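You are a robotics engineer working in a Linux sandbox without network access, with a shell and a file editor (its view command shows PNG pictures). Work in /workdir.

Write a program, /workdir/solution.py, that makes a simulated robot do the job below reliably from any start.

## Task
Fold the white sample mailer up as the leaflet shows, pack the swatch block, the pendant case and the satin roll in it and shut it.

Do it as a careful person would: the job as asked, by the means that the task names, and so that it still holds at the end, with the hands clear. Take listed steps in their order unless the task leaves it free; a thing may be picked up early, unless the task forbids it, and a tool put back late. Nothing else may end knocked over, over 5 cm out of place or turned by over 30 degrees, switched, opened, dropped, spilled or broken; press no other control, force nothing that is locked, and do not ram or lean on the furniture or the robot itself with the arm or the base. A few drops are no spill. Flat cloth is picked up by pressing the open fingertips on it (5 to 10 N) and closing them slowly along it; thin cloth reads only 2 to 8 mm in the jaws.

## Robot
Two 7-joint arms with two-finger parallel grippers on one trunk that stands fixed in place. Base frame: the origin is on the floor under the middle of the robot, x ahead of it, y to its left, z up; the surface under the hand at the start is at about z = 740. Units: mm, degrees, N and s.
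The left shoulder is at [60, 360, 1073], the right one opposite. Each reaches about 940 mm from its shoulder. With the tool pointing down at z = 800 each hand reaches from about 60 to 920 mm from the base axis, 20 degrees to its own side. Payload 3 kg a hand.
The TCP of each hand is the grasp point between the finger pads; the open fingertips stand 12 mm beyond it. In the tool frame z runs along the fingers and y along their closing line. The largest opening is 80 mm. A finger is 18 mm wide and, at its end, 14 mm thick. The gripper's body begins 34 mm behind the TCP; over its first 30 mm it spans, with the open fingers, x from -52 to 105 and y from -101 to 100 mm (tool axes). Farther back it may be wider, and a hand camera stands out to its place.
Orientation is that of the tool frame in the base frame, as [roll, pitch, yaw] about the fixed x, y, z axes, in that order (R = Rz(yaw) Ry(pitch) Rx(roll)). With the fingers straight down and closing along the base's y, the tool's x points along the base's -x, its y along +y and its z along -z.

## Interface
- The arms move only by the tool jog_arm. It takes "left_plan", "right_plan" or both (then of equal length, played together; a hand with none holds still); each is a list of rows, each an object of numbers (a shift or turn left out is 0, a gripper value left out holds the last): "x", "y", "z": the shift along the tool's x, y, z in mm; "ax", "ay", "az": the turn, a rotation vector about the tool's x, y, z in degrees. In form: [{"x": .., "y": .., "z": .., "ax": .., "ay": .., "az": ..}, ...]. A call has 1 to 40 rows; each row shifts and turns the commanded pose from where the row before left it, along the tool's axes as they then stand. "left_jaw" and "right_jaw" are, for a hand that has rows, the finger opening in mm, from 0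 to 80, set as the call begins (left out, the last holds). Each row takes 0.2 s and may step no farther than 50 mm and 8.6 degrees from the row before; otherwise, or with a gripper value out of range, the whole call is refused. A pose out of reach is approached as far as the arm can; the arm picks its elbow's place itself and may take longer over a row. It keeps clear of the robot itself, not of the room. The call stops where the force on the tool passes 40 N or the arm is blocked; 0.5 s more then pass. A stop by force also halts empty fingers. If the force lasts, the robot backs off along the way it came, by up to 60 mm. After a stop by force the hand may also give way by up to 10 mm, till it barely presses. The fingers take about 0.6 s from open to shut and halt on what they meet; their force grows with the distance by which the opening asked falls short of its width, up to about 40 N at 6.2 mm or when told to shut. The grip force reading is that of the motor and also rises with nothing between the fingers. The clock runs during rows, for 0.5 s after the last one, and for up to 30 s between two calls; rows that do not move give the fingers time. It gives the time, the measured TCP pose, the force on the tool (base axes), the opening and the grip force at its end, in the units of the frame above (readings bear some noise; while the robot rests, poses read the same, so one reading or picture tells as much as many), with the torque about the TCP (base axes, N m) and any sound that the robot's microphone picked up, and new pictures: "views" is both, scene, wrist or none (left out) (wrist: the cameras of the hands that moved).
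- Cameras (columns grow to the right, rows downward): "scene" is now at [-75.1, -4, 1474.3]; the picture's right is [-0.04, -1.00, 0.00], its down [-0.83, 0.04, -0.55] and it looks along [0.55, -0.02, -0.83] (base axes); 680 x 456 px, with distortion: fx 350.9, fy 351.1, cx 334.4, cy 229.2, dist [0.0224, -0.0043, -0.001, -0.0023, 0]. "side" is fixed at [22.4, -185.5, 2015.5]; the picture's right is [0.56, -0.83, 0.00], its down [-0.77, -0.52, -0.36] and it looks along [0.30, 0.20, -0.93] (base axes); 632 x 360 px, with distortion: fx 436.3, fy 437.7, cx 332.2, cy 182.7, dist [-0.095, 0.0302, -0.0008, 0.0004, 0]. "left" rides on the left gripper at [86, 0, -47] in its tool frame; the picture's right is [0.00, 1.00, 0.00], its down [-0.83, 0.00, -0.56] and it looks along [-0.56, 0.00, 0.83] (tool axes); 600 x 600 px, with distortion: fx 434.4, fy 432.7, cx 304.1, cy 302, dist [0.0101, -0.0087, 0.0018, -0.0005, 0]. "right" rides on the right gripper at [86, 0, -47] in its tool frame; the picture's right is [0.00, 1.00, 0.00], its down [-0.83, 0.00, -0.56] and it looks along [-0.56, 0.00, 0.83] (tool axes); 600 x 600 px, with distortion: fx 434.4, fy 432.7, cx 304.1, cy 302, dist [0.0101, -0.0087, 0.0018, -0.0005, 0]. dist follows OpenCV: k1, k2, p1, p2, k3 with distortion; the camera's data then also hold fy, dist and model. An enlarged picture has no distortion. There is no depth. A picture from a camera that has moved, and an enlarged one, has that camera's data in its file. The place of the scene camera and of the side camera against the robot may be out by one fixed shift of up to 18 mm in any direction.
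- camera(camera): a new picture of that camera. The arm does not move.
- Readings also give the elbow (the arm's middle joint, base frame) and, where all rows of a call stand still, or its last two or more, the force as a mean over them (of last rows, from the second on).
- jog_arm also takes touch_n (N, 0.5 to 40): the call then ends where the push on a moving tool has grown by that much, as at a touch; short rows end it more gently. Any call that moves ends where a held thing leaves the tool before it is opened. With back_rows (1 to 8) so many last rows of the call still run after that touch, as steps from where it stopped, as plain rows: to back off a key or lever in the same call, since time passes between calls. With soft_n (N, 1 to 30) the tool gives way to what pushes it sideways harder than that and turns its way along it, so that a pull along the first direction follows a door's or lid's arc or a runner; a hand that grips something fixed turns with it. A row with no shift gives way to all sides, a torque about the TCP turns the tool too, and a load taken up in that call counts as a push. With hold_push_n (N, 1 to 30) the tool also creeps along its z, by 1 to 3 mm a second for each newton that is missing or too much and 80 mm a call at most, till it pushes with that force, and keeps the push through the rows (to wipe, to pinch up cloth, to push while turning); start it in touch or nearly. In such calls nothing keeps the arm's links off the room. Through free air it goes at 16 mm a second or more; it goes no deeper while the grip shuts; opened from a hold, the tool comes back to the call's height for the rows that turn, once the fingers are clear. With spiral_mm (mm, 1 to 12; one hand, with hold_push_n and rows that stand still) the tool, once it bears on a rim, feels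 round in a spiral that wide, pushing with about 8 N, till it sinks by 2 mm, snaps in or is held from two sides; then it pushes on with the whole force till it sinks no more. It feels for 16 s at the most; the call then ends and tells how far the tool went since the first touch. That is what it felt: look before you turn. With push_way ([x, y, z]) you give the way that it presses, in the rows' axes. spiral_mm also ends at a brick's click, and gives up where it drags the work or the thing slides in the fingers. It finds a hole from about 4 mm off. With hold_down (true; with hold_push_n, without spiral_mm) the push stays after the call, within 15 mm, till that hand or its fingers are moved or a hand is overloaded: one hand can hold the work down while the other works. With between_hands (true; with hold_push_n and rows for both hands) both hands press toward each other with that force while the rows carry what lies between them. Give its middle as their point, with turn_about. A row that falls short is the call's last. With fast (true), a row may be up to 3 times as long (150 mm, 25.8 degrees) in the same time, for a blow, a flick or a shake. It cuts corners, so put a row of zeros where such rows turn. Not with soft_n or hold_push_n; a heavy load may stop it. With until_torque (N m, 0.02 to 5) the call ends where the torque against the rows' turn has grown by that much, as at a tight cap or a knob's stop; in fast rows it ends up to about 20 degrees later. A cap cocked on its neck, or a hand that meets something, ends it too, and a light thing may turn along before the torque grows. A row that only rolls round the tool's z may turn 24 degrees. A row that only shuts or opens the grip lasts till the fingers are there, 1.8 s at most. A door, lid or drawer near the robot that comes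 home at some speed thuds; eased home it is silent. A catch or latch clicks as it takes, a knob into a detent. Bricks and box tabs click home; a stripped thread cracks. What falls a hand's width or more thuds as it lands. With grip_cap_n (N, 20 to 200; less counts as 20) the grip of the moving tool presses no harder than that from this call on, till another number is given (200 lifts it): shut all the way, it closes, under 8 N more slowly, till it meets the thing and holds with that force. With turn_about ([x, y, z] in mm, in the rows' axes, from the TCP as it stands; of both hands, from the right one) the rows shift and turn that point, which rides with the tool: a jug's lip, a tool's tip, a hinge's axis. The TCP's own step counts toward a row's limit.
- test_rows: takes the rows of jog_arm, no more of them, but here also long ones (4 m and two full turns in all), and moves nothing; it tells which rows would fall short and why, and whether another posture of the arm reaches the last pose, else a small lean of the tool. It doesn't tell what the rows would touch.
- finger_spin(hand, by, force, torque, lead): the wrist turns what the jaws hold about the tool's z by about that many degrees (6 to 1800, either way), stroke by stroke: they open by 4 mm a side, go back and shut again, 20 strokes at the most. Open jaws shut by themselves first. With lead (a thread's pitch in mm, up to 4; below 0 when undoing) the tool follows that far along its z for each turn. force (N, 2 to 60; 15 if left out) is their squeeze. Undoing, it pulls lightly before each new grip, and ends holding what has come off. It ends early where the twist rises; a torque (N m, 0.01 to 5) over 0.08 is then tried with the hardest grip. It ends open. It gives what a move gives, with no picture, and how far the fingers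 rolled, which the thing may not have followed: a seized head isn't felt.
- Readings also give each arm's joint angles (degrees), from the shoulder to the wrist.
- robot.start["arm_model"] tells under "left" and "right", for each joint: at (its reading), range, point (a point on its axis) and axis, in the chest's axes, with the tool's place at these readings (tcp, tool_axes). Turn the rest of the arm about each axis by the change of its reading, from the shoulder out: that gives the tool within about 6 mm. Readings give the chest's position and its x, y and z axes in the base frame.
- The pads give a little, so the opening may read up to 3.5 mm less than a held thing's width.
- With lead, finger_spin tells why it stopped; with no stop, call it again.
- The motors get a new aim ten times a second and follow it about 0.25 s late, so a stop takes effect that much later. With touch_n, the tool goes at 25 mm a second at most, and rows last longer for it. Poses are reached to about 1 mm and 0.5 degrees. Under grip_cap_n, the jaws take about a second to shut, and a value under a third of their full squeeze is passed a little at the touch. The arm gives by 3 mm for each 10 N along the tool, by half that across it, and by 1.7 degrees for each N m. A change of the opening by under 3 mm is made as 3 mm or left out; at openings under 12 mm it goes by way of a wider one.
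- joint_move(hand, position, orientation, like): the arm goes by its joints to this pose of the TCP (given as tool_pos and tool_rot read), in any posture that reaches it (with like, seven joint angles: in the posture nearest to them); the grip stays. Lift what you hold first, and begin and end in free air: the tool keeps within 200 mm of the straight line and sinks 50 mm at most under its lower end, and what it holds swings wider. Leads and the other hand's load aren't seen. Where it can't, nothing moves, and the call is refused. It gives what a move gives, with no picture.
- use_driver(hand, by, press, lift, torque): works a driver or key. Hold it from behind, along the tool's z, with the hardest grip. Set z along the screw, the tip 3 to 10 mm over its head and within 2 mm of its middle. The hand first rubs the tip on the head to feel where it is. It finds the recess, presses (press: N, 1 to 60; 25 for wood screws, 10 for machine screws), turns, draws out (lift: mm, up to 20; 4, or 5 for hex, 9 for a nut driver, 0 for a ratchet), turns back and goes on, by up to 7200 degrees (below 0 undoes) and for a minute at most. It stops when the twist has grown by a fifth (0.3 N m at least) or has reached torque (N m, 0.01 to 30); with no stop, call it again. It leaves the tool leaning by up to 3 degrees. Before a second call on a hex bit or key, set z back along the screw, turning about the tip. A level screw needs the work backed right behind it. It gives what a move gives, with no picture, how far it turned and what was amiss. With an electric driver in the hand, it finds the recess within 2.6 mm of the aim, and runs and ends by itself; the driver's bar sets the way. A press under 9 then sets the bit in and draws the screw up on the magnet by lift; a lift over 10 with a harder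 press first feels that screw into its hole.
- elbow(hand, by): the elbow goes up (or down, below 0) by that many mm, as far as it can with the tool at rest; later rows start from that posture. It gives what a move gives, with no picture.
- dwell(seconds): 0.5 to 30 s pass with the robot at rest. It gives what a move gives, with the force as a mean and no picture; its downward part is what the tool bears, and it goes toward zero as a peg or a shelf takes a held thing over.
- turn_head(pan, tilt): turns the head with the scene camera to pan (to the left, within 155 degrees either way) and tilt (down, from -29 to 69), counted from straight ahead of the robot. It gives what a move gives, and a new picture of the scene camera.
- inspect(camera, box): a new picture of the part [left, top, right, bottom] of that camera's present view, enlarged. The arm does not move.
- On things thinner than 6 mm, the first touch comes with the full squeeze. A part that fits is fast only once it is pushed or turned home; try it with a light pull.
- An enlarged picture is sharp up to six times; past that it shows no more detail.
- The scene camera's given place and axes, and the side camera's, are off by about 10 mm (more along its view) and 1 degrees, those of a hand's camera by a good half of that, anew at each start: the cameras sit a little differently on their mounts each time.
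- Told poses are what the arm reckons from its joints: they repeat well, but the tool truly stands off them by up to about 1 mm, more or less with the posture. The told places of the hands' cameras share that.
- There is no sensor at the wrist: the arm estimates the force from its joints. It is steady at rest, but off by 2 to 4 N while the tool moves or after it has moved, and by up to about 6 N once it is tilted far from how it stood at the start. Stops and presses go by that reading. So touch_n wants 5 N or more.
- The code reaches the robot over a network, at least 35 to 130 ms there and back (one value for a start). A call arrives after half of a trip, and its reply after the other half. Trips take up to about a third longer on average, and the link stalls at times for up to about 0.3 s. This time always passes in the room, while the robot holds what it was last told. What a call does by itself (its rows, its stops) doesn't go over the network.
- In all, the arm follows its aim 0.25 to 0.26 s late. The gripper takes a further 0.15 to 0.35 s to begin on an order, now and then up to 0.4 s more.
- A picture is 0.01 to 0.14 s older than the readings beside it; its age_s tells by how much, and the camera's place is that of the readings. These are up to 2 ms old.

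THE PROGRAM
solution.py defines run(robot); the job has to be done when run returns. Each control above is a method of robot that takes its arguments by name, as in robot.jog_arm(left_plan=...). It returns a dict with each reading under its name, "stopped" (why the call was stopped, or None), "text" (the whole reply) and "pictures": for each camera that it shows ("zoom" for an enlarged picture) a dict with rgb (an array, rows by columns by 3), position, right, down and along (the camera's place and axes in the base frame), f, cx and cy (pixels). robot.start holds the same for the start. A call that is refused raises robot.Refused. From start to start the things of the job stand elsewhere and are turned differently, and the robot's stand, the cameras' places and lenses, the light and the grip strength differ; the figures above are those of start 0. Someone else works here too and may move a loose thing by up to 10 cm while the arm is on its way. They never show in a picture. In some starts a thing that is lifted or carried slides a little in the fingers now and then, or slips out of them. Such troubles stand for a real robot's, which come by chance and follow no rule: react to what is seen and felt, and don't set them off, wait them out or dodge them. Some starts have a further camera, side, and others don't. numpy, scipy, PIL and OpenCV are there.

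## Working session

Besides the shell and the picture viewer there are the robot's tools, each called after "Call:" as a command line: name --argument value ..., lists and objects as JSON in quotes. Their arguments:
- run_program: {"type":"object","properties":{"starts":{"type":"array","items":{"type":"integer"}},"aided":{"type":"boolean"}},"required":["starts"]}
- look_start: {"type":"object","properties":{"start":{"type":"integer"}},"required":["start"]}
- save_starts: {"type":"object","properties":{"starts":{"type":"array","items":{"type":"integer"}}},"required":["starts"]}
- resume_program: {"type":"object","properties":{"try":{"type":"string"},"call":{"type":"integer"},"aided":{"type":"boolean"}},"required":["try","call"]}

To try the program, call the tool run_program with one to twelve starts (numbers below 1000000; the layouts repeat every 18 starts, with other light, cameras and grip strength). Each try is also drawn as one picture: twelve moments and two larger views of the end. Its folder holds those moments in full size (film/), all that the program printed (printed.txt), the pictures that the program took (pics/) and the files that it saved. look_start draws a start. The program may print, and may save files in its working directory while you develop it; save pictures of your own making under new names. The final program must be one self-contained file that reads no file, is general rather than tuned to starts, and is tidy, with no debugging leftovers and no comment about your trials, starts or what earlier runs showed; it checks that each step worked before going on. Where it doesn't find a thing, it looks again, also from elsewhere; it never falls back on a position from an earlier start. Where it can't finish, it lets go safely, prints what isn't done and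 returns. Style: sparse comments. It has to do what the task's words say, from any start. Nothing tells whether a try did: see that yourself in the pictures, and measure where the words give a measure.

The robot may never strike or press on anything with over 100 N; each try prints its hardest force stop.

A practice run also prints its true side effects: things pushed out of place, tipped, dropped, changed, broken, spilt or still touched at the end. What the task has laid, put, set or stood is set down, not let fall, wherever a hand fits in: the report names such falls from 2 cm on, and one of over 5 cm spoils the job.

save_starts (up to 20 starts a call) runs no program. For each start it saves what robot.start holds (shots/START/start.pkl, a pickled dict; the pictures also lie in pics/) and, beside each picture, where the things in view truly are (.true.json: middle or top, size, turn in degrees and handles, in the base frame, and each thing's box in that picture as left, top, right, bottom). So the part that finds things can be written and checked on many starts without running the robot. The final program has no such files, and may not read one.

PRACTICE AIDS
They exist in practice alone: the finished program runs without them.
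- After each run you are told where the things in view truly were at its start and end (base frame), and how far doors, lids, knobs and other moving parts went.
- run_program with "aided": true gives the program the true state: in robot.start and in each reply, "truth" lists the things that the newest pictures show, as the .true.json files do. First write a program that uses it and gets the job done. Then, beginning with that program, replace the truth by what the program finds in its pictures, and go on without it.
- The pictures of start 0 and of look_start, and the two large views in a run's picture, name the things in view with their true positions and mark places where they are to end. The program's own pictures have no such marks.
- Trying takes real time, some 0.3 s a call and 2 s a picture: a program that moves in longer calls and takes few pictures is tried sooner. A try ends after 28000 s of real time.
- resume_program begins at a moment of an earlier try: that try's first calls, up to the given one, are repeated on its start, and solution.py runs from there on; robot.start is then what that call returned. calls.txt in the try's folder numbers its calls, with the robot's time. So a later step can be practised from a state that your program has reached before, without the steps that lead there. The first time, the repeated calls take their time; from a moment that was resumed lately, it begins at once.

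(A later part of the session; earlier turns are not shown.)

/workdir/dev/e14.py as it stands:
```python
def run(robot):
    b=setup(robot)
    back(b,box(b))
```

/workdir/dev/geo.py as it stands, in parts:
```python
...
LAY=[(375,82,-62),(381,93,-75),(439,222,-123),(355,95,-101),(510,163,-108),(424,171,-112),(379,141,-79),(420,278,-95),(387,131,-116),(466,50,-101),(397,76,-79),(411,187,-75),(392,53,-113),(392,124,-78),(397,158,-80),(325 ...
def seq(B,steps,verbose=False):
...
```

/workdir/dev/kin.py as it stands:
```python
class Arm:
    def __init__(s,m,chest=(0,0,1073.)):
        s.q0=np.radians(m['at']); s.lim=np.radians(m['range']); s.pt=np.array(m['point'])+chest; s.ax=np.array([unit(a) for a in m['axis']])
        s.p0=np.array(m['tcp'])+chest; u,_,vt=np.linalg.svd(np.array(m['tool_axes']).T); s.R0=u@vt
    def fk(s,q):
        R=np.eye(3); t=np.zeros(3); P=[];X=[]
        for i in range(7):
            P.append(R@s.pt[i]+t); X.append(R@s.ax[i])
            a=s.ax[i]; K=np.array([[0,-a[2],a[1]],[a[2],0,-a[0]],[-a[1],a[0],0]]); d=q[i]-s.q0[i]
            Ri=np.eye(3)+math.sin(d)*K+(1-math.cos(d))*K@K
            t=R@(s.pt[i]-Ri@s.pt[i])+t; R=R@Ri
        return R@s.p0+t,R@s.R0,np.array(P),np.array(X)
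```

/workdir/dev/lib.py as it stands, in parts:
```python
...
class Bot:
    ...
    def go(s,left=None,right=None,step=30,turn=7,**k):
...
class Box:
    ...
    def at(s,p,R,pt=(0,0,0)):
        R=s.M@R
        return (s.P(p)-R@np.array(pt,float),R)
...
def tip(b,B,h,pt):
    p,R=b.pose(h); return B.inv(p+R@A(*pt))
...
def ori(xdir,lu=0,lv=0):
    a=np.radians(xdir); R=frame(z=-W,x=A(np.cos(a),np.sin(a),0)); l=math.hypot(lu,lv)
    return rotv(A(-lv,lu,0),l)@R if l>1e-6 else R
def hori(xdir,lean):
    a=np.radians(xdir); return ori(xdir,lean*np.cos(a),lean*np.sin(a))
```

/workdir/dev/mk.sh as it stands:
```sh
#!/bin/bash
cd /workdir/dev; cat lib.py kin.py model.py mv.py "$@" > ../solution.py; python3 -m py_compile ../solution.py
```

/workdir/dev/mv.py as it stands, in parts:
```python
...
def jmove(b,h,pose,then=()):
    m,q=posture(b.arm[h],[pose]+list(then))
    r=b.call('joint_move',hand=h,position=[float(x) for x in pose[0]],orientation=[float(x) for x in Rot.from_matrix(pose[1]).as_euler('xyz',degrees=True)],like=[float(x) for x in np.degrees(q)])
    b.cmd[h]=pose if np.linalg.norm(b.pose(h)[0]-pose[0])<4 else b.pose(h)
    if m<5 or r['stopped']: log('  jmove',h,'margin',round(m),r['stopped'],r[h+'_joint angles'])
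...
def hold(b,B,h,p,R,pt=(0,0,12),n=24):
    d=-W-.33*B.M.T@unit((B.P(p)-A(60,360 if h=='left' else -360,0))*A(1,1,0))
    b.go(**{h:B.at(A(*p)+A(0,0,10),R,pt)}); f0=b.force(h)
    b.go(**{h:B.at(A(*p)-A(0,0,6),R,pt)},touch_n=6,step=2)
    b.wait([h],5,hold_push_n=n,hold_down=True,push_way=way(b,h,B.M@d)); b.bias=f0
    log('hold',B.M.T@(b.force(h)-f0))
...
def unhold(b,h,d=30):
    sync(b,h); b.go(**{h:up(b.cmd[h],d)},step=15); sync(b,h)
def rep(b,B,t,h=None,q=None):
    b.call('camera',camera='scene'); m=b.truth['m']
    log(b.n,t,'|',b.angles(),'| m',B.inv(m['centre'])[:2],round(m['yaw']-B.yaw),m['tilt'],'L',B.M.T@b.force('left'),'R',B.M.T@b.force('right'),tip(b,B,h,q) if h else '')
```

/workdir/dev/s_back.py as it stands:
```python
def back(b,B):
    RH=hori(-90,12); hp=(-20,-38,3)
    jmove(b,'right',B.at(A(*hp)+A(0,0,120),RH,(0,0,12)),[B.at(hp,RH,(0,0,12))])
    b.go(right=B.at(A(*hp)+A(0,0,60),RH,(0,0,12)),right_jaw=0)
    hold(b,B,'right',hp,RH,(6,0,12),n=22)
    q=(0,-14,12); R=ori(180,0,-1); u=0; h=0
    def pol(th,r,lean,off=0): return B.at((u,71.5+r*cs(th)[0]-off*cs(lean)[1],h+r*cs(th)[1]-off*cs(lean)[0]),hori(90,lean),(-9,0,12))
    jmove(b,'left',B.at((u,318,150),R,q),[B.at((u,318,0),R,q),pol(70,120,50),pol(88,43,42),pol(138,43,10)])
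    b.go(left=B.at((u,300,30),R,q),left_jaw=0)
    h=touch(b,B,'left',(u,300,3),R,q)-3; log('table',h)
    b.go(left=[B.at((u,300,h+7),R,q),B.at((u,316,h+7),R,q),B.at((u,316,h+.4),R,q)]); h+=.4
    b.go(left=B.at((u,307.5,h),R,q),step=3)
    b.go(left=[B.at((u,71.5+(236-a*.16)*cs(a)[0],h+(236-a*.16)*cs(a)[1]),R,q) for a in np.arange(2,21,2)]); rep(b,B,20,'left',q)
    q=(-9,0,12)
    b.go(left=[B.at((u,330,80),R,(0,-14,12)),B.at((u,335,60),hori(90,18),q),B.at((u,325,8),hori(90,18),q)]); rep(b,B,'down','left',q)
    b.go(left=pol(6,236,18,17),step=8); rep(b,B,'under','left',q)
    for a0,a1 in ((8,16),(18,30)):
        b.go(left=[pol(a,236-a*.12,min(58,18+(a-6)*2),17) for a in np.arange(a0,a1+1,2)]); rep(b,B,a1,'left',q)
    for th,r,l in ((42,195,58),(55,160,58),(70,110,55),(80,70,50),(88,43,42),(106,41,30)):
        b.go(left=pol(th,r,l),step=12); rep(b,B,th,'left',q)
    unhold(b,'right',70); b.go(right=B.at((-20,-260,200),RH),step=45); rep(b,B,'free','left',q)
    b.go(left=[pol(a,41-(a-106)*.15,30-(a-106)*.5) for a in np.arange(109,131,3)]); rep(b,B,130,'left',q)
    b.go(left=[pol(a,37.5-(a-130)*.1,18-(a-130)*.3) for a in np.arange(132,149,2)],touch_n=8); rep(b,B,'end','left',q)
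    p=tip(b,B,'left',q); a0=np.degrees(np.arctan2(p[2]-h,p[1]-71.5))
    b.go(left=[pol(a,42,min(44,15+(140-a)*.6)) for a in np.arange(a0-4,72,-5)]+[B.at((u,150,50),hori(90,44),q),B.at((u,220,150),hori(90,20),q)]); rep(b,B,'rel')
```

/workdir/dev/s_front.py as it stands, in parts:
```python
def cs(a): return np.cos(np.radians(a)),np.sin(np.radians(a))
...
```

```bash
cd /workdir/dev; python3 - <<'E'
s=open('s_back.py').read()
s=s.replace("for a in np.arange(2,21,2)]); rep(b,B,20,'left',q)","for a in np.arange(1,10)]); rep(b,B,9,'left',q)\n    b.go(left=B.at((u,312,h+37),R,q),step=2); rep(b,B,'off','left',q)")
s=s.replace("B.at((u,330,80),R,(0,-14,12)),B.at((u,335,60),hori(90,18),q)","B.at((u,330,45),R,(0,-14,12)),B.at((u,335,40),hori(90,18),q)")
open('s_back.py','w').write(s)
E
./mk.sh s_front.py s_back.py e14.py
```

```text
(no output)
```

Call:
resume_program --try "027_start3" --call 31 --aided true

```text
start 3: the program ran to its end; ended at 99 s after 45 calls; force stops 0; side effects: none; picture: runs/029_start3/film.png
truly, at the start (base frame, mm): white sample mailer middle [355.0, 95.0, 741.0], turned -101.0 degrees; swatch block middle [497.0, -161.0, 758.0], turned 12.0 degrees; white sample mailer inside top [359.0, 94.0, 743.0], turned -101.0 degrees; pendant case middle [510.0, -245.0, 758.0], turned 5.0 degrees; satin roll middle [522.0, -329.0, 758.0], turned 9.0 degrees; white sample mailer back wall middle [452.0, 76.0, 741.0], turned to -0.0 degrees (shut 90.0, open 0.0); mailing box lid middle [797.0, -336.0, 900.0], turned to 25.8 degrees (shut 0.0, open 125.0); white sample mailer lid middle [546.0, 58.0, 741.0], turned to 0.0 degrees (shut 90.0, open 0.0); white sample mailer left lid wing middle [572.0, 172.0, 741.0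], turned to 0.0 degrees (shut 90.0, open 0.0); white sample mailer left back ear middle [477.0, 211.0, 741.0], turned to 0.0 degrees (shut 90.0, open 0.0); white sample mailer right lid wing middle [527.0, -57.0, 741.0], turned to 0.0 degrees (shut 90.0, open 0.0); white sample mailer right back ear middle [424.0, -58.0, 741.0], turned to 0.0 degrees (shut 90.0, open 0.0); white sample mailer tuck flap middle [637.0, 40.0, 741.0], turned to 0.0 degrees (shut 90.0, open 0.0); white sample mailer left outer wall middle [381.0, 228.0, 741.0], turned to 0.0 degrees (shut 90.0, open 0.0); white sample mailer right outer wall middle [329.0, -37.0, 741.0], turned to 0.0 degrees (shut 90.0, open 0.0); white sample mailer left wall top middle [387.0, 257.0, 741.0], turned to 0.0 degrees (shut 90.0, open 0.0)
truly, at the end (base frame, mm): white sample mailer middle [430.0, 168.0, 742.0], turned -15.0 degrees; swatch block middle [497.0, -161.0, 758.0], turned 12.0 degrees; white sample mailer inside top [431.0, 172.0, 743.0], turned -15.0 degrees; pendant case middle [510.0, -245.0, 758.0], turned 5.0 degrees; satin roll middle [522.0, -329.0, 758.0], turned 9.0 degrees; white sample mailer lid middle [480.0, 356.0, 742.0], turned to 0.2 degrees (shut 90.0, open 0.0); white sample mailer tuck flap middle [504.0, 446.0, 742.0], turned to 0.1 degrees (shut 90.0, open 0.0); white sample mailer right lid wing middle [593.0, 329.0, 742.0], turned to 0.3 degrees (shut 90.0, open 0.0); white sample mailer left lid wing middle [368.0, 389.0, 742.0], turned to 0.1 degrees (shut 90.0, open 0.0); white sample mailer back wall middle [455.0, 263.0, 741.0], turned to -0.0 degrees (shut 90.0, open 0.0); white sample mailer right back ear middle [587.0, 226.0, 742.0], turned to 0.2 degrees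 (shut 90.0, open 0.0); white sample mailer left back ear middle [323.0, 297.0, 742.0], turned to 0.1 degrees (shut 90.0, open 0.0); white sample mailer front wall middle [410.0, 93.0, 767.0], turned to 76.2 degrees (shut 90.0, open 0.0); white sample mailer left front ear middle [277.0, 128.0, 766.0], turned to -1.0 degrees (shut 90.0, open 0.0); white sample mailer right front ear middle [542.0, 57.0, 766.0], turned to -1.0 degrees (shut 90.0, open 0.0); sample board middle [510.0, -245.0, 744.0], turned 9.0 degrees
truly, parts that move: white sample mailer back wall turns from 90 (shut) to 0 (open) degrees: -0 at the start, -0 to 4.6 on the way, -0 at the end; mailing box lid turns from 0 (shut) to 125 (open) degrees: 25.8 at the start, 25.8 to 25.8 on the way, 25.8 at the end; white sample mailer lid turns from 90 (shut) to 0 (open) degrees: 0 at the start, 0 to 5.5 on the way, 0.2 at the end; white sample mailer left lid wing turns from 90 (shut) to 0 (open) degrees: 0 at the start, 0 to 0.1 on the way, 0.1 at the end; white sample mailer left back ear turns from 90 (shut) to 0 (open) degrees: 0 at the start, 0 to 0.1 on the way, 0.1 at the end; white sample mailer right lid wing turns from 90 (shut) to 0 (open) degrees: 0 at the start, 0 to 0.3 on the way, 0.3 at the end; white sample mailer right back ear turns from 90 (shut) to 0 (open) degrees: 0 at the start, 0 to 0.3 on the way, 0.2 at the end; white sample mailer tuck flap turns from 90 (shut) to 0 (open) degrees: 0 at the start, -0.1 to 0.1 on the way, 0.1 at the end
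```

```bash
cd /workdir; d=$(ls -d runs/* | tail -1); echo $d; cat $d/log.txt
```

```text
runs/029_start3
hold [ 0.5  2.6 24.2]
table 0.005773478993887693
14 9 | B=4 F=76 Lfe=-1 lid=6 Rfe=-1 | m [0. 0.] 0 0 L [-0.6  7.2  0.3] R [ 0.1  0.1 23.2] [  1.1 305.7  37.2]
16 off | F=76 Lfe=-1 Rfe=-1 | m [0. 0.] 0 0 L [-0.  -1.1  0.4] R [ 0.3  1.4 21.7] [  0.1 311.9  36.8]
18 down | F=76 Lfe=-1 Rfe=-1 | m [0. 0.] 0 0 L [-0.1 -0.   1.6] R [ 0.3  0.7 22.6] [ -0.  324.8   7.5]
20 under | F=76 Lfe=-1 Rfe=-1 | m [0. 0.] 0 0 L [-0.   1.2  0.4] R [ 0.1  0.8 22.4] [  0.2 301.5   7.9]
22 16 | F=76 Lfe=-1 Rfe=-1 | m [0. 0.] 0 0 L [0.8 1.4 0.4] R [ 0.6  1.  22. ] [  0.5 286.4  51.1]
24 30 | F=76 Lfe=-1 Rfe=-1 | m [0. 0.] 0 0 L [-1.7  0.5  0.2] R [ 0.5  0.8 22.1] [  1.3 258.8 106.7]
26 42 | F=76 Lfe=-1 Rfe=-1 | m [0. 0.] 0 0 L [0.6 1.7 0.2] R [ 0.9  2.1 20.8] [  0.6 216.9 130. ]
28 55 | F=76 Lfe=-1 Rfe=-1 | m [0. 0.] 0 0 L [0.9 2.  0.2] R [ 0.5  1.6 21.9] [  1.1 163.3 130.4]
30 70 | F=76 Lfe=-1 Rfe=-1 | m [0. 0.] 0 0 L [-0.3 -0.2  2.4] R [ 0.5  0.9 22.2] [  1.3 108.6 102. ]
32 80 | F=76 Lfe=-1 Rfe=-1 | m [0. 0.] 0 0 L [1.6 1.  2.1] R [-0.   0.4 22.6] [ 1.  83.5 67.6]
34 88 | F=76 Lfe=-1 Rfe=-1 | m [0. 0.] 0 0 L [-1.4  1.1  3.4] R [ 0.4  2.3 21.3] [ 1.1 73.7 42.1]
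36 106 | F=76 Lfe=-1 Rfe=-1 | m [0. 0.] 0 0 L [-1.1  0.7  0.8] R [ 0.8  0.9 21.7] [ 0.8 61.2 37.9]
39 free | F=76 | m [ 0.3 -1. ] 0 0 L [-2.3 -0.1  1.1] R [ 0.3  0.9 -1.6] [ 1.2 60.5 38.1]
41 130 | F=76 | m [ 0.3 -1. ] 0 0 L [-0.1  0.8  0.8] R [-0.1 -0.4 -1.4] [ 1.3 47.5 27.7]
43 end | F=76 | m [ 0.3 -1. ] 0 0 L [-0.6  0.6  0.8] R [-0.3  0.2 -1.3] [ 1.3 41.4 17.8]
45 rel | F=76 Lfe=-1 Rfe=-1 | m [ 0.3 -1. ] 0 0 L [-1.7  1.2  1.3] R [-0.1 -0.8 -0.4] 
```

```bash
cd /workdir/dev; python3 - <<'E'
s=open('s_back.py').read()
s=s.replace("for a in np.arange(1,10)]); rep(b,B,9,'left',q)\n    b.go(left=B.at((u,312,h+37),R,q),step=2); rep(b,B,'off','left',q)","for a in np.arange(2,31,2)]); rep(b,B,30,'left',q)\n    b.go(left=[B.at((u,71.5+(239-a*.26)*cs(a)[0],h+(239-a*.26)*cs(a)[1]),R,q) for a in np.arange(28,9,-3)]); rep(b,B,'back','left',q)\n    b.go(left=B.at((u,314,h+40),R,q),step=3); rep(b,B,'off','left',q)")
open('s_back.py','w').write(s)
E
./mk.sh s_front.py s_back.py e14.py
```

```text
(no output)
```

Call:
resume_program --try "027_start3" --call 31 --aided true

```text
start 3: the program ran to its end; ended at 102 s after 47 calls; force stops 0; side effects: none; picture: runs/030_start3/film.png
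truly, at the start (base frame, mm): white sample mailer middle [355.0, 95.0, 741.0], turned -101.0 degrees; swatch block middle [497.0, -161.0, 758.0], turned 12.0 degrees; white sample mailer inside top [359.0, 94.0, 743.0], turned -101.0 degrees; pendant case middle [510.0, -245.0, 758.0], turned 5.0 degrees; satin roll middle [522.0, -329.0, 758.0], turned 9.0 degrees; white sample mailer back wall middle [452.0, 76.0, 741.0], turned to -0.0 degrees (shut 90.0, open 0.0); mailing box lid middle [797.0, -336.0, 900.0], turned to 25.8 degrees (shut 0.0, open 125.0); white sample mailer lid middle [546.0, 58.0, 741.0], turned to 0.0 degrees (shut 90.0, open 0.0); white sample mailer left lid wing middle [572.0, 172.0, 741.0], turned to 0.0 degrees (shut 90.0, open 0.0); white sample mailer left back ear middle [477.0, 211.0, 741.0], turned to 0.0 degrees (shut 90.0, open 0.0); white sample mailer right lid wing middle [527.0, -57.0, 741.0], turned to 0.0 degrees (shut 90.0, open 0.0); white sample mailer right back ear middle [424.0, -58.0, 741.0], turned to 0.0 degrees (shut 90.0, open 0.0); white sample mailer tuck flap middle [637.0, 40.0, 741.0], turned to 0.0 degrees (shut 90.0, open 0.0); white sample mailer left outer wall middle [381.0, 228.0, 741.0], turned to 0.0 degrees (shut 90.0, open 0.0); white sample mailer right outer wall middle [329.0, -37.0, 741.0], turned to 0.0 degrees (shut 90.0, open 0.0); white sample mailer left wall top middle [387.0, 257.0, 741.0], turned to 0.0 degrees (shut 90.0, open 0.0)
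truly, at the end (base frame, mm): white sample mailer middle [354.0, 95.0, 741.0], turned -30.0 degrees; swatch block middle [497.0, -161.0, 758.0], turned 12.0 degrees; white sample mailer inside top [356.0, 99.0, 743.0], turned -30.0 degrees; pendant case middle [510.0, -245.0, 758.0], turned 5.0 degrees; satin roll middle [522.0, -329.0, 758.0], turned 9.0 degrees; white sample mailer tuck flap middle [424.0, 214.0, 937.0], turned to 1.5 degrees (shut 90.0, open 0.0); white sample mailer right front ear middle [432.0, -42.0, 766.0], turned to -1.0 degrees (shut 90.0, open 0.0); white sample mailer front wall middle [314.0, 28.0, 767.0], turned to 75.5 degrees (shut 90.0, open 0.0); white sample mailer lid middle [416.0, 201.0, 846.0], turned to 38.4 degrees (shut 90.0, open 0.0); white sample mailer left lid wing middle [316.0, 261.0, 849.0], turned to 0.1 degrees (shut 90.0, open 0.0); white sample mailer right outer wall middle [470.0, 27.0, 742.0], turned to 0.4 degrees (shut 90.0, open 0.0); white sample mailer right lid wing middle [517.0, 142.0, 849.0], turned to 0.2 degrees (shut 90.0, open 0.0); white sample mailer right wall top middle [496.0, 12.0, 742.0], turned to -0.0 degrees (shut 90.0, open 0.0); white sample mailer back wall middle [400.0, 174.0, 759.0], turned to 41.9 degrees (shut 90.0, open 0.0); white sample mailer right inner wall middle [521.0, -3.0, 742.0], turned to -0.0 degrees (shut 90.0, open 0.0); white sample mailer left front ear middle [196.0, 97.0, 766.0], turned to -1.0 degrees (shut 90.0, open 0.0)
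truly, parts that move: white sample mailer back wall turns from 90 (shut) to 0 (open) degrees: -0 at the start, -0 to 103.9 on the way, 41.9 at the end; mailing box lid turns from 0 (shut) to 125 (open) degrees: 25.8 at the start, 25.8 to 25.8 on the way, 25.8 at the end; white sample mailer lid turns from 90 (shut) to 0 (open) degrees: 0 at the start, 0 to 81.5 on the way, 38.4 at the end; white sample mailer left lid wing turns from 90 (shut) to 0 (open) degrees: 0 at the start, 0 to 0.1 on the way, 0.1 at the end; white sample mailer left back ear turns from 90 (shut) to 0 (open) degrees: 0 at the start, 0 to 0.1 on the way, 0.1 at the end; white sample mailer right lid wing turns from 90 (shut) to 0 (open) degrees: 0 at the start, 0 to 0.2 on the way, 0.2 at the end; white sample mailer right back ear turns from 90 (shut) to 0 (open) degrees: 0 at the start, 0 to 0.3 on the way, 0.2 at the end; white sample mailer tuck flap turns from 90 (shut) to 0 (open) degrees: 0 at the start, -0.1 to 3.9 on the way, 1.5 at the end
```

```bash
cd /workdir; d=$(ls -d runs/* | tail -1); echo $d; cat $d/log.txt
```

```text
runs/030_start3
hold [ 0.5  2.6 24.2]
table -0.09430081285961478
14 30 | B=11 F=76 Lfe=-1 lid=23 Rfe=-1 tuck=4 | m [0. 0.] 0 0 L [-0.7  6.5  1.2] R [ 0.2  0.1 22.5] [  1.3 274.8 116.5]
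16 back | B=2 F=76 Lfe=-1 lid=10 Rfe=-1 tuck=2 | m [ 0.3 -1. ] 0 0 L [0.5 0.1 1. ] R [-0.1 -0.8 23.4] [  0.8 305.3  41.3]
18 off | F=76 Lfe=-1 lid=6 Rfe=-1 tuck=1 | m [ 0.3 -1. ] 0 0 L [-0.7 -1.3  1. ] R [ 0.2  0.4 22.4] [  0.8 314.   39.7]
20 down | F=76 Lfe=-1 lid=6 Rfe=-1 tuck=1 | m [ 0.3 -1. ] 0 0 L [-0.1  1.2  1.3] R [ 0.4  0.1 22.4] [  0.6 325.6   7. ]
22 under | F=76 Lfe=-1 lid=6 Rfe=-1 tuck=1 | m [ 0.3 -1. ] 0 0 L [-3.6  7.   1.2] R [ 0.8 -0.4 22.7] [  0.5 304.3   9.1]
24 16 | B=4 F=76 Lfe=-1 lid=15 Rfe=-1 tuck=1 | m [ 0.3 -1. ] 0 0 L [0.1 7.6 0.9] R [ 0.6 -2.  23.5] [  0.8 288.2  51.4]
26 30 | B=12 F=76 Lfe=-1 lid=22 Rfe=-1 tuck=1 | m [ 0.3 -1. ] 0 0 L [ 0.9  3.6 -0.7] R [ 0.6 -1.5 22.9] [  0.5 258.6 106.3]
28 42 | B=25 F=76 Lfe=-1 lid=22 Rfe=-1 tuck=1 | m [ 0.3 -1. ] 0 0 L [0.9 0.2 0.8] R [ 0.6 -1.  22.8] [ -0.1 216.3 129.6]
30 55 | B=25 F=76 Lfe=-1 lid=42 Rfe=-1 | m [ 0.3 -1. ] 0 0 L [2.3 3.9 2.7] R [ 0.5 -1.1 22.8] [  0.7 163.8 130.3]
32 70 | B=46 F=76 Lfe=-1 lid=43 Rfe=-1 | m [ 0.3 -1. ] 0 0 L [0.7 5.1 2.1] R [ 0.3 -0.5 22.7] [  0.5 109.6 102.8]
34 80 | B=72 F=76 Lfe=-1 lid=29 | m [ 0.3 -1. ] 0 0 L [0.7 5.  3.1] R [ 0.1 -1.9 23.7] [ 0.3 84.5 68.1]
36 88 | B=85 F=76 Lfe=-1 lid=20 | m [ 0.3 -1. ] 0 0 L [-0.   5.9  0.5] R [ 0.2 -2.1 23.7] [ 0.7 74.6 42.2]
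38 106 | B=104 F=76 Lfe=-1 lid=15 | m [ 0.3 -1. ] 0 0 L [-1.7  4.7  1.5] R [-0.4 -0.9 23.3] [ 0.6 62.1 38.5]
41 free | B=62 F=76 lid=25 | m [ -0.4 -48.8] 0 0 L [-1.7  1.5  1.8] R [-0.8  0.6 -1.4] [ 0.7 60.9 37.7]
43 130 | B=40 F=76 lid=60 Rfe=-1 tuck=3 | m [-43.3 -77.9] -8 1 L [ 0.4  0.1 -0.4] R [-0.   0.1 -1.3] [ 0.8 47.4 27.6]
45 end | B=37 F=76 lid=81 Rfe=-1 tuck=3 | m [-66.1 -81.9] -14 14 L [0.2 2.1 0. ] R [ 0.1 -0.2 -0.2] [ 1.  41.4 17.2]
47 rel | B=42 F=76 Lfe=-1 lid=38 Rfe=-1 tuck=2 | m [-54.3 -91.1] -15 0 L [-0.  -0.3  0.2] R [-0.8 -0.1  0.3] 
```

```bash
cd /workdir; cat > dev/t6.py <<'E'
exec(open('/workdir/dev/geo.py').read())
def cs(a): return np.cos(np.radians(a)),np.sin(np.radians(a))
for hp,u,lu in (((-25,15,3),40,12),((-35,15,3),65,15),((-35,18,3),80,12)):
    H=(hp,hori(-90,-35),(-6,0,12),0)
    def arc(a,r,lv=0): return ((u,-71.5-r*cs(a)[0],r*cs(a)[1]),ori(0,min(lu,max(0,a-45)*.3),lv),(0,-14,12),0)
    steps=[(dict(F=0),dict(left=H,right=arc(0,55,1))),(dict(F=90),dict(left=H,right=arc(90,44,-12))),(dict(F=143),dict(left=H,right=arc(143,42,-10)))]
    print(hp,u,seq(Box(LAY[3][:2],LAY[3][2]),steps,verbose=True))
    print([ (lambda s:(int(s[1]),int(s[3])))(seq(Box(l[:2],l[2]),steps).split()) for l in LAY])
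E
python3 dev/t6.py
cd dev; python3 - <<'E'
s=open('s_back.py').read()
i=s.index("    for th,r,l in ((42")
s=s[:i]+'''    for th,r,l in ((36,190,58),(42,140,58),(48,95,56),(54,60,46),(65,42,42),(88,42,42),(110,42,30)):
        b.go(left=pol(th,r,l),step=12); rep(b,B,th,'left',q)
    b.go(left=[pol(a,42,30-(a-110)*.6) for a in np.arange(113,126,3)],touch_n=15); rep(b,B,125,'left',q)
    b.go(left=[pol(a,42,30-(a-110)*.6) for a in np.arange(128,150,2)],touch_n=10); rep(b,B,'end','left',q)
    p=tip(b,B,'left',q); a0=np.degrees(np.arctan2(p[2]-h,p[1]-71.5))
    b.go(left=[pol(a,42,min(42,12+(140-a)*.6)) for a in np.arange(a0-4,72,-5)]+[B.at((u,150,50),hori(90,42),q),B.at((u,220,150),hori(90,20),q)]); rep(b,B,'rel')
    unhold(b,'right',70); b.go(right=B.at((-20,-260,200),RH),step=45); rep(b,B,'free','left',q)
'''
open('s_back.py','w').write(s)
E
./mk.sh s_front.py s_back.py e14.py
```

```text
    {'F': 0}  l [ 38  30  -4 130  18  55   7] tab 15 fing card 12 fing/base arm 93| r [ 53  28  13 140 -23  14   8] tab 18 fing card 15 fing/F arm 116| hh 20 cam aa 68
    {'F': 90}  l [ 35  29  -2 130  17  54   8] tab 15 fing card 12 fing/base arm 93| r [ 75  23 -16 142 -62   1  43] tab 52 fing card 5 fing/F arm 105| hh 31 body aa 39
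    {'F': 143}  l [ 34  29  -1 130  16  54   9] tab 15 fing card 12 fing/base arm 93| r [ 59  27  -6 138 -70   1  45] tab 35 fing card 9 fing/F arm 109| hh -8 body aa 34
(-25, 15, 3) 40 lim 32 aa 34 hh -8 card 5 tab 15 arm 93 liml 44 limr 32
[(23, 38), (23, 37), (50, 31), (32, 34), (45, 32), (45, 32), (28, 35), (42, 32), (42, 32), (29, 35), (22, 38), (34, 35), (31, 22), (27, 36), (31, 35), (10, 38), (48, 32), (47, 40)]
    {'F': 0}  l [ 37  29  -4 131  17  54   7] tab 15 fing card 12 fing/base arm 93| r [ 71  25   0 145   5  10 -12] tab 18 fing card 15 fing/F arm 116| hh 55 cam aa 87
    {'F': 90}  l [ 34  29  -2 131  16  54   8] tab 15 fing card 12 fing/base arm 93| r [ 94  23 -24 153  10  -9 -15] tab 52 fing card 4 fing/F arm 104| hh 35 body aa 45
    {'F': 143}  l [ 33  29  -1 131  15  54   8] tab 15 fing card 12 fing/base arm 93| r [ 74  26  -9 151  10 -14 -23] tab 34 fing card 8 fing/F arm 107| hh -5 body aa 42
(-35, 15, 3) 65 lim 19 aa 42 hh -5 card 4 tab 15 arm 93 liml 43 limr 19
[(21, 52), (19, 50), (48, 33), (19, 42), (38, 36), (38, 35), (23, 46), (42, 36), (37, 36), (21, 45), (18, 50), (30, 45), (20, 40), (22, 48), (26, 45), (6, 50), (41, 35), (46, 57)]
    {'F': 0}  l [ 37  29  -5 130  17  55   7] tab 15 fing card 13 fing/base arm 93| r [ 53  25  12 147 -25  10   9] tab 18 fing card 15 fing/F arm 116| hh 62 body aa 99
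    {'F': 90}  l [ 34  29  -2 130  16  54   8] tab 15 fing card 13 fing/base arm 93| r [ 95  23 -37 150 -58  -7  41] tab 52 fing card 5 fing/F arm 105| hh 40 body aa 52
    {'F': 143}  l [ 33  29  -1 131  15  54   8] tab 15 fing card 13 fing/base arm 93| r [ 82  27 -30 147 -58 -10  37] tab 35 fing card 9 fing/F arm 110| hh 6 body aa 47
(-35, 18, 3) 80 lim 23 aa 47 hh 6 card 5 tab 15 arm 93 liml 43 limr 23
[(20, 59), (19, 56), (51, 36), (23, 47), (41, 40), (41, 39), (24, 51), (43, 40), (36, 40), (24, 50), (18, 57), (31, 50), (27, 41), (23, 53), (27, 50), (4, 56), (44, 38), (46, 65)]
```

Call:
resume_program --try "027_start3" --call 31 --aided true

```text
start 3: the program ran to its end; ended at 100 s after 49 calls; force stops 1, the hardest at 40 N; side effects: none; picture: runs/031_start3/film.png
truly, at the start (base frame, mm): white sample mailer middle [355.0, 95.0, 741.0], turned -101.0 degrees; swatch block middle [497.0, -161.0, 758.0], turned 12.0 degrees; white sample mailer inside top [359.0, 94.0, 743.0], turned -101.0 degrees; pendant case middle [510.0, -245.0, 758.0], turned 5.0 degrees; satin roll middle [522.0, -329.0, 758.0], turned 9.0 degrees; white sample mailer back wall middle [452.0, 76.0, 741.0], turned to -0.0 degrees (shut 90.0, open 0.0); mailing box lid middle [797.0, -336.0, 900.0], turned to 25.8 degrees (shut 0.0, open 125.0); white sample mailer lid middle [546.0, 58.0, 741.0], turned to 0.0 degrees (shut 90.0, open 0.0); white sample mailer left lid wing middle [572.0, 172.0, 741.0], turned to 0.0 degrees (shut 90.0, open 0.0); white sample mailer left back ear middle [477.0, 211.0, 741.0], turned to 0.0 degrees (shut 90.0, open 0.0); white sample mailer right lid wing middle [527.0, -57.0, 741.0], turned to 0.0 degrees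 (shut 90.0, open 0.0); white sample mailer right back ear middle [424.0, -58.0, 741.0], turned to 0.0 degrees (shut 90.0, open 0.0); white sample mailer tuck flap middle [637.0, 40.0, 741.0], turned to 0.0 degrees (shut 90.0, open 0.0); white sample mailer left outer wall middle [381.0, 228.0, 741.0], turned to 0.0 degrees (shut 90.0, open 0.0); white sample mailer right outer wall middle [329.0, -37.0, 741.0], turned to 0.0 degrees (shut 90.0, open 0.0); white sample mailer left wall top middle [387.0, 257.0, 741.0], turned to 0.0 degrees (shut 90.0, open 0.0)
truly, at the end (base frame, mm): white sample mailer middle [378.0, 22.0, 741.0], turned -18.0 degrees; swatch block middle [496.0, -163.0, 758.0], turned 12.0 degrees; white sample mailer inside top [379.0, 25.0, 743.0], turned -18.0 degrees; pendant case middle [509.0, -247.0, 758.0], turned 5.0 degrees; satin roll middle [522.0, -331.0, 758.0], turned 9.0 degrees; white sample mailer tuck flap middle [464.0, 283.0, 806.0], turned to 2.1 degrees (shut 90.0, open 0.0); white sample mailer front wall middle [354.0, -52.0, 767.0], turned to 76.3 degrees (shut 90.0, open 0.0); white sample mailer left front ear middle [224.0, -10.0, 766.0], turned to -1.1 degrees (shut 90.0, open 0.0); white sample mailer right front ear middle [483.0, -96.0, 766.0], turned to -1.1 degrees (shut 90.0, open 0.0); white sample mailer lid middle [438.0, 201.0, 771.0], turned to 18.7 degrees (shut 90.0, open 0.0); white sample mailer left lid wing middle [328.0, 241.0, 772.0], turned to 0.1 degrees (shut 90.0, open 0.0); white sample mailer left outer wall middle [250.0, 64.0, 742.0], turned to 0.1 degrees (shut 90.0, open 0.0); white sample mailer right outer wall middle [506.0, -21.0, 742.0], turned to 0.2 degrees (shut 90.0, open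 0.0); white sample mailer right lid wing middle [549.0, 167.0, 772.0], turned to 0.2 degrees (shut 90.0, open 0.0); white sample mailer left wall top middle [222.0, 73.0, 742.0], turned to -0.0 degrees (shut 90.0, open 0.0); white sample mailer right wall top middle [535.0, -30.0, 742.0], turned to -0.1 degrees (shut 90.0, open 0.0)
truly, parts that move: white sample mailer back wall turns from 90 (shut) to 0 (open) degrees: -0 at the start, -0 to 19.3 on the way, 3.2 at the end; mailing box lid turns from 0 (shut) to 125 (open) degrees: 25.8 at the start, 25.8 to 25.8 on the way, 25.8 at the end; white sample mailer lid turns from 90 (shut) to 0 (open) degrees: 0 at the start, 0 to 44.8 on the way, 18.7 at the end; white sample mailer left lid wing turns from 90 (shut) to 0 (open) degrees: 0 at the start, 0 to 0.1 on the way, 0.1 at the end; white sample mailer left back ear turns from 90 (shut) to 0 (open) degrees: 0 at the start, 0 to 0.3 on the way, 0.3 at the end; white sample mailer right lid wing turns from 90 (shut) to 0 (open) degrees: 0 at the start, 0 to 0.2 on the way, 0.2 at the end; white sample mailer right back ear turns from 90 (shut) to 0 (open) degrees: 0 at the start, 0 to 0.3 on the way, 0.3 at the end; white sample mailer tuck flap turns from 90 (shut) to 0 (open) degrees: 0 at the start, -15.1 to 13.7 on the way, 2.1 at the end
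```

```bash
cd /workdir; d=$(ls -d runs/* | tail -1); echo $d; tail -n +7 $d/log.txt
```

```text
runs/031_start3
22 under | F=76 Lfe=-1 lid=7 Rfe=-1 tuck=1 | m [ 0.3 -1. ] 0 0 L [-1.9  6.2  1.3] R [ 0.6 -0.2 22.3] [  0.7 303.6   9.9]
24 16 | B=4 F=76 Lfe=-1 lid=16 Rfe=-1 tuck=1 | m [ 0.3 -1. ] 0 0 L [1.4 6.5 0.9] R [ 0.2 -2.4 23.8] [  1.2 288.1  52. ]
26 30 | B=12 F=76 Lfe=-1 lid=22 Rfe=-1 tuck=1 | m [ 0.3 -1. ] 0 0 L [ 0.7  2.7 -0.8] R [ 0.3 -1.3 22.3] [  1.3 257.8 106.4]
28 36 | B=19 F=76 Lfe=-1 lid=22 Rfe=-1 tuck=1 | m [ 0.3 -1. ] 0 0 L [ 2.1  1.2 -0.1] R [ 0.1 -0.5 22.2] [  0.9 225.4 111.3]
30 42 | B=16 F=76 Lfe=-1 lid=38 Rfe=-1 tuck=-15 | m [ 0.3 -1. ] 0 0 L [1.8 8.1 1.2] R [ 0.1 -1.1 22.9] [  1.5 179.4  93.4]
  stopped: 31 stopped in row 4 (right hand): the force on the tool passed its limit at 40 N (the readings are from
32 48 | B=13 F=76 Lfe=-1 lid=33 Rfe=-1 tuck=-6 | m [  0.3 -16.5] -1 1 L [-0.1  1.8  1. ] R [-3.4 -0.6  3.1] [  3.  166.3  82.5]
34 54 | B=4 F=116 Lfe=-1 lid=41 tuck=-1 | m [ -2.4 -87.6] -1 0 L [0.3 5.8 6. ] R [-0.6 -2.3  1.7] [  0.4 108.6  50.9]
36 65 | B=3 F=135 lid=43 tuck=5 | m [  -4.7 -110. ] -2 3 L [-0.6  9.4  7. ] R [-0.3 -4.1  0.5] [ 0.7 93.2 42.4]
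38 88 | B=4 F=77 lid=38 tuck=6 | m [  -7.5 -130.4] -2 0 L [-0.3  5.2  2.6] R [ 0.1 -3.5  2.2] [ 0.4 74.5 44.9]
40 110 | B=2 F=76 lid=43 tuck=14 | m [ -12.4 -154.5] -4 2 L [-1.   2.   3.3] R [-0.3 -1.8  0.8] [ 0.3 57.9 41.9]
42 125 | B=2 F=76 lid=45 tuck=13 | m [ -13.1 -155.7] -4 2 L [0.5 3.  4.3] R [-0.2 -2.6  0.9] [ 2.6 57.5 44.2]
44 end | B=2 F=76 lid=44 tuck=13 | m [ -12.9 -156.7] -4 1 L [-0.6  4.   3.7] R [-0.6 -1.1  2. ] [ 3.7 58.3 44.2]
46 rel | B=3 F=76 lid=19 tuck=2 | m [ -12.2 -155.4] -3 3 L [-1.2 -0.9  0.9] R [-0.3  0.4 -1. ] 
49 free | F=76 Lfe=-1 lid=19 Rfe=-1 tuck=2 | m [ -12.2 -155.4] -3 0 L [-0.7  0.2  1.6] R [-0.7  0.8 -0.8] [  1.  219.4 151.2]
```

```bash
cd /workdir/dev; sed -i 's/((36,190,58),(42,140,58),(48,95,56),(54,60,46),(65,42,42),(88,42,42),(110,42,30))/((42,200,70),(53,165,70),(63,120,63),(72,75,54),(80,44,43),(110,42,30))/' s_back.py; ./mk.sh s_front.py s_back.py e14.py
```

```text
(no output)
```

Call:
resume_program --try "027_start3" --call 31 --aided true

```text
start 3: the program ran to its end; ended at 101 s after 47 calls; force stops 0; side effects: none; picture: runs/032_start3/film.png
truly, at the start (base frame, mm): white sample mailer middle [355.0, 95.0, 741.0], turned -101.0 degrees; swatch block middle [497.0, -161.0, 758.0], turned 12.0 degrees; white sample mailer inside top [359.0, 94.0, 743.0], turned -101.0 degrees; pendant case middle [510.0, -245.0, 758.0], turned 5.0 degrees; satin roll middle [522.0, -329.0, 758.0], turned 9.0 degrees; white sample mailer back wall middle [452.0, 76.0, 741.0], turned to -0.0 degrees (shut 90.0, open 0.0); mailing box lid middle [797.0, -336.0, 900.0], turned to 25.8 degrees (shut 0.0, open 125.0); white sample mailer lid middle [546.0, 58.0, 741.0], turned to 0.0 degrees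 (shut 90.0, open 0.0); white sample mailer left lid wing middle [572.0, 172.0, 741.0], turned to 0.0 degrees (shut 90.0, open 0.0); white sample mailer left back ear middle [477.0, 211.0, 741.0], turned to 0.0 degrees (shut 90.0, open 0.0); white sample mailer right lid wing middle [527.0, -57.0, 741.0], turned to 0.0 degrees (shut 90.0, open 0.0); white sample mailer right back ear middle [424.0, -58.0, 741.0], turned to 0.0 degrees (shut 90.0, open 0.0); white sample mailer tuck flap middle [637.0, 40.0, 741.0], turned to 0.0 degrees (shut 90.0, open 0.0); white sample mailer left outer wall middle [381.0, 228.0, 741.0], turned to 0.0 degrees (shut 90.0, open 0.0); white sample mailer right outer wall middle [329.0, -37.0, 741.0], turned to 0.0 degrees (shut 90.0, open 0.0); white sample mailer left wall top middle [387.0, 257.0, 741.0], turned to 0.0 degrees (shut 90.0, open 0.0)
truly, at the end (base frame, mm): white sample mailer middle [430.0, 167.0, 741.0], turned -15.0 degrees; swatch block middle [497.0, -161.0, 758.0], turned 12.0 degrees; white sample mailer inside top [431.0, 171.0, 743.0], turned -15.0 degrees; pendant case middle [510.0, -245.0, 758.0], turned 5.0 degrees; satin roll middle [522.0, -329.0, 758.0], turned 9.0 degrees; white sample mailer tuck flap middle [477.0, 343.0, 926.0], turned to -0.8 degrees (shut 90.0, open 0.0); white sample mailer lid middle [464.0, 295.0, 848.0], turned to -5.3 degrees (shut 90.0, open 0.0); white sample mailer left lid wing middle [352.0, 327.0, 851.0], turned to 0.1 degrees (shut 90.0, open 0.0); white sample mailer right lid wing middle [577.0, 267.0, 851.0], turned to 0.2 degrees (shut 90.0, open 0.0); white sample mailer back wall middle [451.0, 248.0, 765.0], turned to 63.1 degrees (shut 90.0, open 0.0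); white sample mailer left back ear middle [319.0, 284.0, 764.0], turned to -0.7 degrees (shut 90.0, open 0.0); white sample mailer right back ear middle [583.0, 212.0, 764.0], turned to -0.7 degrees (shut 90.0, open 0.0); white sample mailer front wall middle [409.0, 92.0, 767.0], turned to 76.2 degrees (shut 90.0, open 0.0); white sample mailer left front ear middle [277.0, 128.0, 766.0], turned to -1.0 degrees (shut 90.0, open 0.0); white sample mailer right front ear middle [541.0, 56.0, 766.0], turned to -1.0 degrees (shut 90.0, open 0.0); sample board middle [510.0, -245.0, 744.0], turned 9.0 degrees
truly, parts that move: white sample mailer back wall turns from 90 (shut) to 0 (open) degrees: -0 at the start, -0 to 129.3 on the way, 63.1 at the end; mailing box lid turns from 0 (shut) to 125 (open) degrees: 25.8 at the start, 25.8 to 25.8 on the way, 25.8 at the end; white sample mailer lid turns from 90 (shut) to 0 (open) degrees: 0 at the start, -16.3 to 23.6 on the way, -5.3 at the end; white sample mailer left lid wing turns from 90 (shut) to 0 (open) degrees: 0 at the start, 0 to 0.1 on the way, 0.1 at the end; white sample mailer left back ear turns from 90 (shut) to 0 (open) degrees: 0 at the start, -0.7 to 0.1 on the way, -0.7 at the end; white sample mailer right lid wing turns from 90 (shut) to 0 (open) degrees: 0 at the start, 0 to 0.2 on the way, 0.2 at the end; white sample mailer right back ear turns from 90 (shut) to 0 (open) degrees: 0 at the start, -0.7 to 0.3 on the way, -0.7 at the end; white sample mailer tuck flap turns from 90 (shut) to 0 (open) degrees: 0 at the start, -0.8 to 4.1 on the way, -0.8 at the end
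```

```bash
cd /workdir; d=$(ls -d runs/* | tail -1); echo $d; tail -n +9 $d/log.txt
```

```text
runs/032_start3
26 30 | B=12 F=76 Lfe=-1 lid=22 Rfe=-1 tuck=1 | m [ 0.3 -1. ] 0 0 L [ 0.7  2.  -0.9] R [ 0.9 -1.4 22.8] [  0.3 257.7 106.6]
28 42 | B=25 F=76 Lfe=-1 lid=22 Rfe=-1 tuck=1 | m [ 0.3 -1. ] 0 0 L [ 2.6  1.5 -0.3] R [ 0.4 -1.9 23.5] [  0.7 220.4 133.4]
30 53 | B=37 F=76 Lfe=-1 lid=23 Rfe=-1 tuck=1 | m [ 0.3 -1. ] 0 0 L [1.7 2.4 0.5] R [ 0.4 -1.1 22.8] [  0.3 171.3 131.7]
32 63 | B=51 F=76 Lfe=-1 lid=20 Rfe=-1 tuck=1 | m [ 0.3 -1. ] 0 0 L [-0.9  3.2  2.7] R [ 1.  -0.3 21.9] [  0.5 126.2 106.2]
34 72 | B=66 F=76 Lfe=-1 lid=14 tuck=1 | m [ 0.3 -1. ] 0 0 L [-0.4  3.7  2.4] R [ 0.3 -1.1 22.9] [ 1.1 96.4 71. ]
36 80 | B=76 F=76 Lfe=-1 lid=9 | m [ 0.3 -1. ] 0 0 L [-0.7  6.1  0.5] R [ 0.5 -1.4 23.1] [ 0.6 81.1 43. ]
38 110 | B=108 F=76 Lfe=-1 lid=9 | m [ 0.3 -1. ] 0 0 L [-1.2  6.3  2.2] R [ 0.3 -0.5 22.5] [ 1.3 59.2 39.4]
40 125 | B=122 F=76 Lfe=-1 lid=-7 | m [ 0.3 -1. ] 0 0 L [-1.   8.4  5.8] R [ 0.3 -2.5 24.5] [ 1.8 50.5 35.5]
42 end | B=129 F=76 Lbe=-1 Lfe=-1 lid=-16 Rbe=-1 | m [ 0.3 -1. ] 0 0 L [-1.9  6.5  8.4] R [ 0.6 -1.2 23.3] [ 2.1 46.3 32.5]
44 rel | B=63 F=76 Lfe=-1 lid=-5 Rfe=-1 tuck=-1 | m [ 0.3 -1. ] 0 0 L [-1.9  0.4 -1.7] R [ 0.6 -1.2 22.7] 
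47 free | B=63 F=76 Lbe=-1 Lfe=-1 lid=-5 Rbe=-1 Rfe=-1 tuck=-1 | m [ 0.5 -1.9] 0 0 L [-2.3 -0.1  0.1] R [-0.7  0.4 -1.8] [  0.3 216.6 148.8]
```

```bash
cd /workdir/dev; cat > s_side.py <<'E'
def sori(s,xd,lu=0,lv=0): return ori(xd if s>0 else 180-xd,s*lu,lv)
def ear_path(s,back):
    k=1 if back else -1
    P=[(163,-38,70,0,20,0),(163,-38,14,0,20,0),(161,-8,14,0,20,0),(151,18,14,-25,15,0),(133,38,14,-60,8,0),(112,47,13,-90,0,0),(88,45,12,-90,0,0),(68,33,12,-90,0,-6),(60,22,12,-90,0,-13),(58,14,12,-90,0,-15)]
    P+=[(60,24,12,-90,0,-12),(72,38,12,-90,0,-4),(92,46,12,-90,0,0),(118,48,14,-90,0,0),(135,48,14,-90,0,0),(135,48,75,-90,0,0)]
    return [((s*u,k*(71.5-d),w),sori(s,xd,lu,lv) if back else sori(s,-90),(0,s*47,12)) for u,d,w,xd,lu,lv in P]
def hand(s): return 'right' if s>0 else 'left'
def brace(b,B,s):
    h=hand(-s); R=sori(s,-90); p=(-s*110,0,3); q=(0,0,12)
    jmove(b,h,B.at((-s*130,-20,150),R,q),[B.at(p,R,q)])
    b.go(**{h:B.at((-s*110,0,70),R,q),h+'_jaw':80})
    hold(b,B,h,p,R,q,n=24)
def ears(b,B,s):
    h=hand(s)
    for back in (1,0):
        P=[B.at(*x) for x in ear_path(s,back)]
        if back: jmove(b,h,B.at((s*200,60,130),sori(s,0,20),(0,s*47,12)),P)
        b.go(**{h:P[:2],h+'_jaw':80}); rep(b,B,'ear',h,(0,s*47,12))
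        for i,j in ((2,4),(4,6),(6,8),(8,10),(10,16)):
            b.go(**{h:P[i:j]},step=10); rep(b,B,j,h,(0,s*47,12))
E
cat > t6.py <<'E'
exec(open('/workdir/dev/geo.py').read()); exec(open('/workdir/dev/s_side.py').read())
H=((-110,0,3),ori(-90),(0,0,12),80)
ph=[0,0,10,35,65,95,125,150,163,170,160,140,120,90,85,85]
for Bw,lid in ((65,-5),(78,5)):
  for back in (1,0):
    steps=[(dict(F=76,B=Bw,lid=lid,Rbe=p if back else 85,Rfe=0 if back else p),dict(left=H,right=x+(80,))) for p,x in zip(ph,ear_path(1,back))]
    print(seq(Box((430,200),-90),steps[:10],verbose=Bw==78))
    print([seq(Box(c,-90),steps[:10:2]) for c in ((430,295),(520,280))])
E
python3 t6.py | cut -c1-260 | sed 's/l \[[^|]*|//'
```

```text
lim 17 aa 16 hh 13 card -9 tab 17 arm 36 liml 17 limr 49
['lim 17 aa 4 hh 15 card -9 tab 18 arm 37 liml 17 limr 50', 'lim 32 aa 45 hh 15 card -9 tab 18 arm 37 liml 32 limr 42']
lim 17 aa 7 hh 13 card -10 tab 21 arm 80 liml 17 limr 25
['lim 17 aa 5 hh 15 card -10 tab 21 arm 82 liml 17 limr 40', 'lim 32 aa 30 hh 15 card -10 tab 21 arm 82 liml 32 limr 48']
    {'F': 76, 'B': 78, 'lid': 5, 'Rbe': 0, 'Rfe': 0}   r [ 10  39  25 111   4  23 -65] tab 83 fing card 18 body/Rw arm 69| hh 171 body aa 166
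    {'F': 76, 'B': 78, 'lid': 5, 'Rbe': 0, 'Rfe': 0}   r [ 19  45  17 108  16  19 -74] tab 27 fing card 11 fing/Rbe arm 46| hh 172 body aa 141
    {'F': 76, 'B': 78, 'lid': 5, 'Rbe': 10, 'Rfe': 0}   r [ 25  41  13 113  27  17 -81] tab 27 fing card -3 fing/Rbe arm 37| hh 160 body aa 111
    {'F': 76, 'B': 78, 'lid': 5, 'Rbe': 35, 'Rfe': 0}   r [ 39  38   2 117  35  18 -57] tab 17 fing card -6 fing/Rbe arm 27| hh 132 body aa 81
    {'F': 76, 'B': 78, 'lid': 5, 'Rbe': 65, 'Rfe': 0}   r [ 51  36  -8 122  31  20 -13] tab 18 fing card -9 fing/Rbe arm 23| hh 92 body aa 57
    {'F': 76, 'B': 78, 'lid': 5, 'Rbe': 95, 'Rfe': 0}   r [ 60  35 -13 122  18  25  33] tab 31 fing card -7 fing/Rbe arm 30| hh 67 body aa 47
    {'F': 76, 'B': 78, 'lid': 5, 'Rbe': 125, 'Rfe': 0}   r [ 56  36  -8 118  11  26  39] tab 30 fing card -3 fing/Rbe arm 26| hh 43 body aa 35
    {'F': 76, 'B': 78, 'lid': 5, 'Rbe': 150, 'Rfe': 0}   r [ 58  38 -10 116   3  22  48] tab 29 fing card -1 bbox/lid arm 30| hh 23 body aa 34
    {'F': 76, 'B': 78, 'lid': 5, 'Rbe': 163, 'Rfe': 0}   r [ 63  40 -15 116  -4  17  56] tab 27 fing card -3 bbox/Rw arm 39| hh 15 body aa 19
    {'F': 76, 'B': 78, 'lid': 5, 'Rbe': 170, 'Rfe': 0}   r [ 64  41 -16 116  -6  16  59] tab 27 fing card -7 bbox/lid arm 36| hh 13 body aa 16
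lim 17 aa 16 hh 13 card -9 tab 17 arm 23 liml 17 limr 49
['lim 17 aa 4 hh 15 card -9 tab 18 arm 23 liml 17 limr 50', 'lim 32 aa 45 hh 15 card -9 tab 18 arm 23 liml 32 limr 42']
    {'F': 76, 'B': 78, 'lid': 5, 'Rbe': 85, 'Rfe': 0}   r [ 48  12   4 149  -3  19  55] tab 88 fing card 43 fing/Rfe arm 152| hh 131 body aa 84
    {'F': 76, 'B': 78, 'lid': 5, 'Rbe': 85, 'Rfe': 0}   r [ 54  22   0 147   1  11  53] tab 32 fing card 9 body/F arm 101| hh 130 body aa 103
    {'F': 76, 'B': 78, 'lid': 5, 'Rbe': 85, 'Rfe': 10}   r [ 53  24  -2 143   4  13  48] tab 32 fing card -7 fing/Rfe arm 97| hh 118 body aa 98
    {'F': 76, 'B': 78, 'lid': 5, 'Rbe': 85, 'Rfe': 35}   r [ 53  26  -3 139   5  15  45] tab 32 fing card -10 fing/Rfe arm 92| hh 106 body aa 87
    {'F': 76, 'B': 78, 'lid': 5, 'Rbe': 85, 'Rfe': 65}   r [ 53  28  -3 134   5  18  45] tab 32 fing card -10 fing/Rfe arm 89| hh 88 body aa 71
    {'F': 76, 'B': 78, 'lid': 5, 'Rbe': 85, 'Rfe': 95}   r [ 53  30  -3 129   5  20  46] tab 31 fing card -7 fing/Rfe arm 78| hh 67 body aa 56
    {'F': 76, 'B': 78, 'lid': 5, 'Rbe': 85, 'Rfe': 125}   r [ 55  32  -4 126   5  22  47] tab 30 fing card -3 fing/Rfe arm 78| hh 43 body aa 41
    {'F': 76, 'B': 78, 'lid': 5, 'Rbe': 85, 'Rfe': 150}   r [ 58  33  -4 124   6  23  49] tab 30 fing card -1 fing/Rfe arm 86| hh 23 body aa 18
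    {'F': 76, 'B': 78, 'lid': 5, 'Rbe': 85, 'Rfe': 163}   r [ 60  33  -4 124   6  23  50] tab 30 fing card 0 fing/Rfe arm 82| hh 15 body aa 9
    {'F': 76, 'B': 78, 'lid': 5, 'Rbe': 85, 'Rfe': 170}   r [ 61  33  -5 125   7  23  51] tab 30 fing card 0 fing/Rfe arm 80| hh 13 body aa 7
lim 17 aa 7 hh 13 card -10 tab 21 arm 51 liml 17 limr 25
['lim 17 aa 5 hh 15 card -10 tab 21 arm 51 liml 17 limr 40', 'lim 32 aa 30 hh 15 card -10 tab 21 arm 51 liml 32 limr 48']
```

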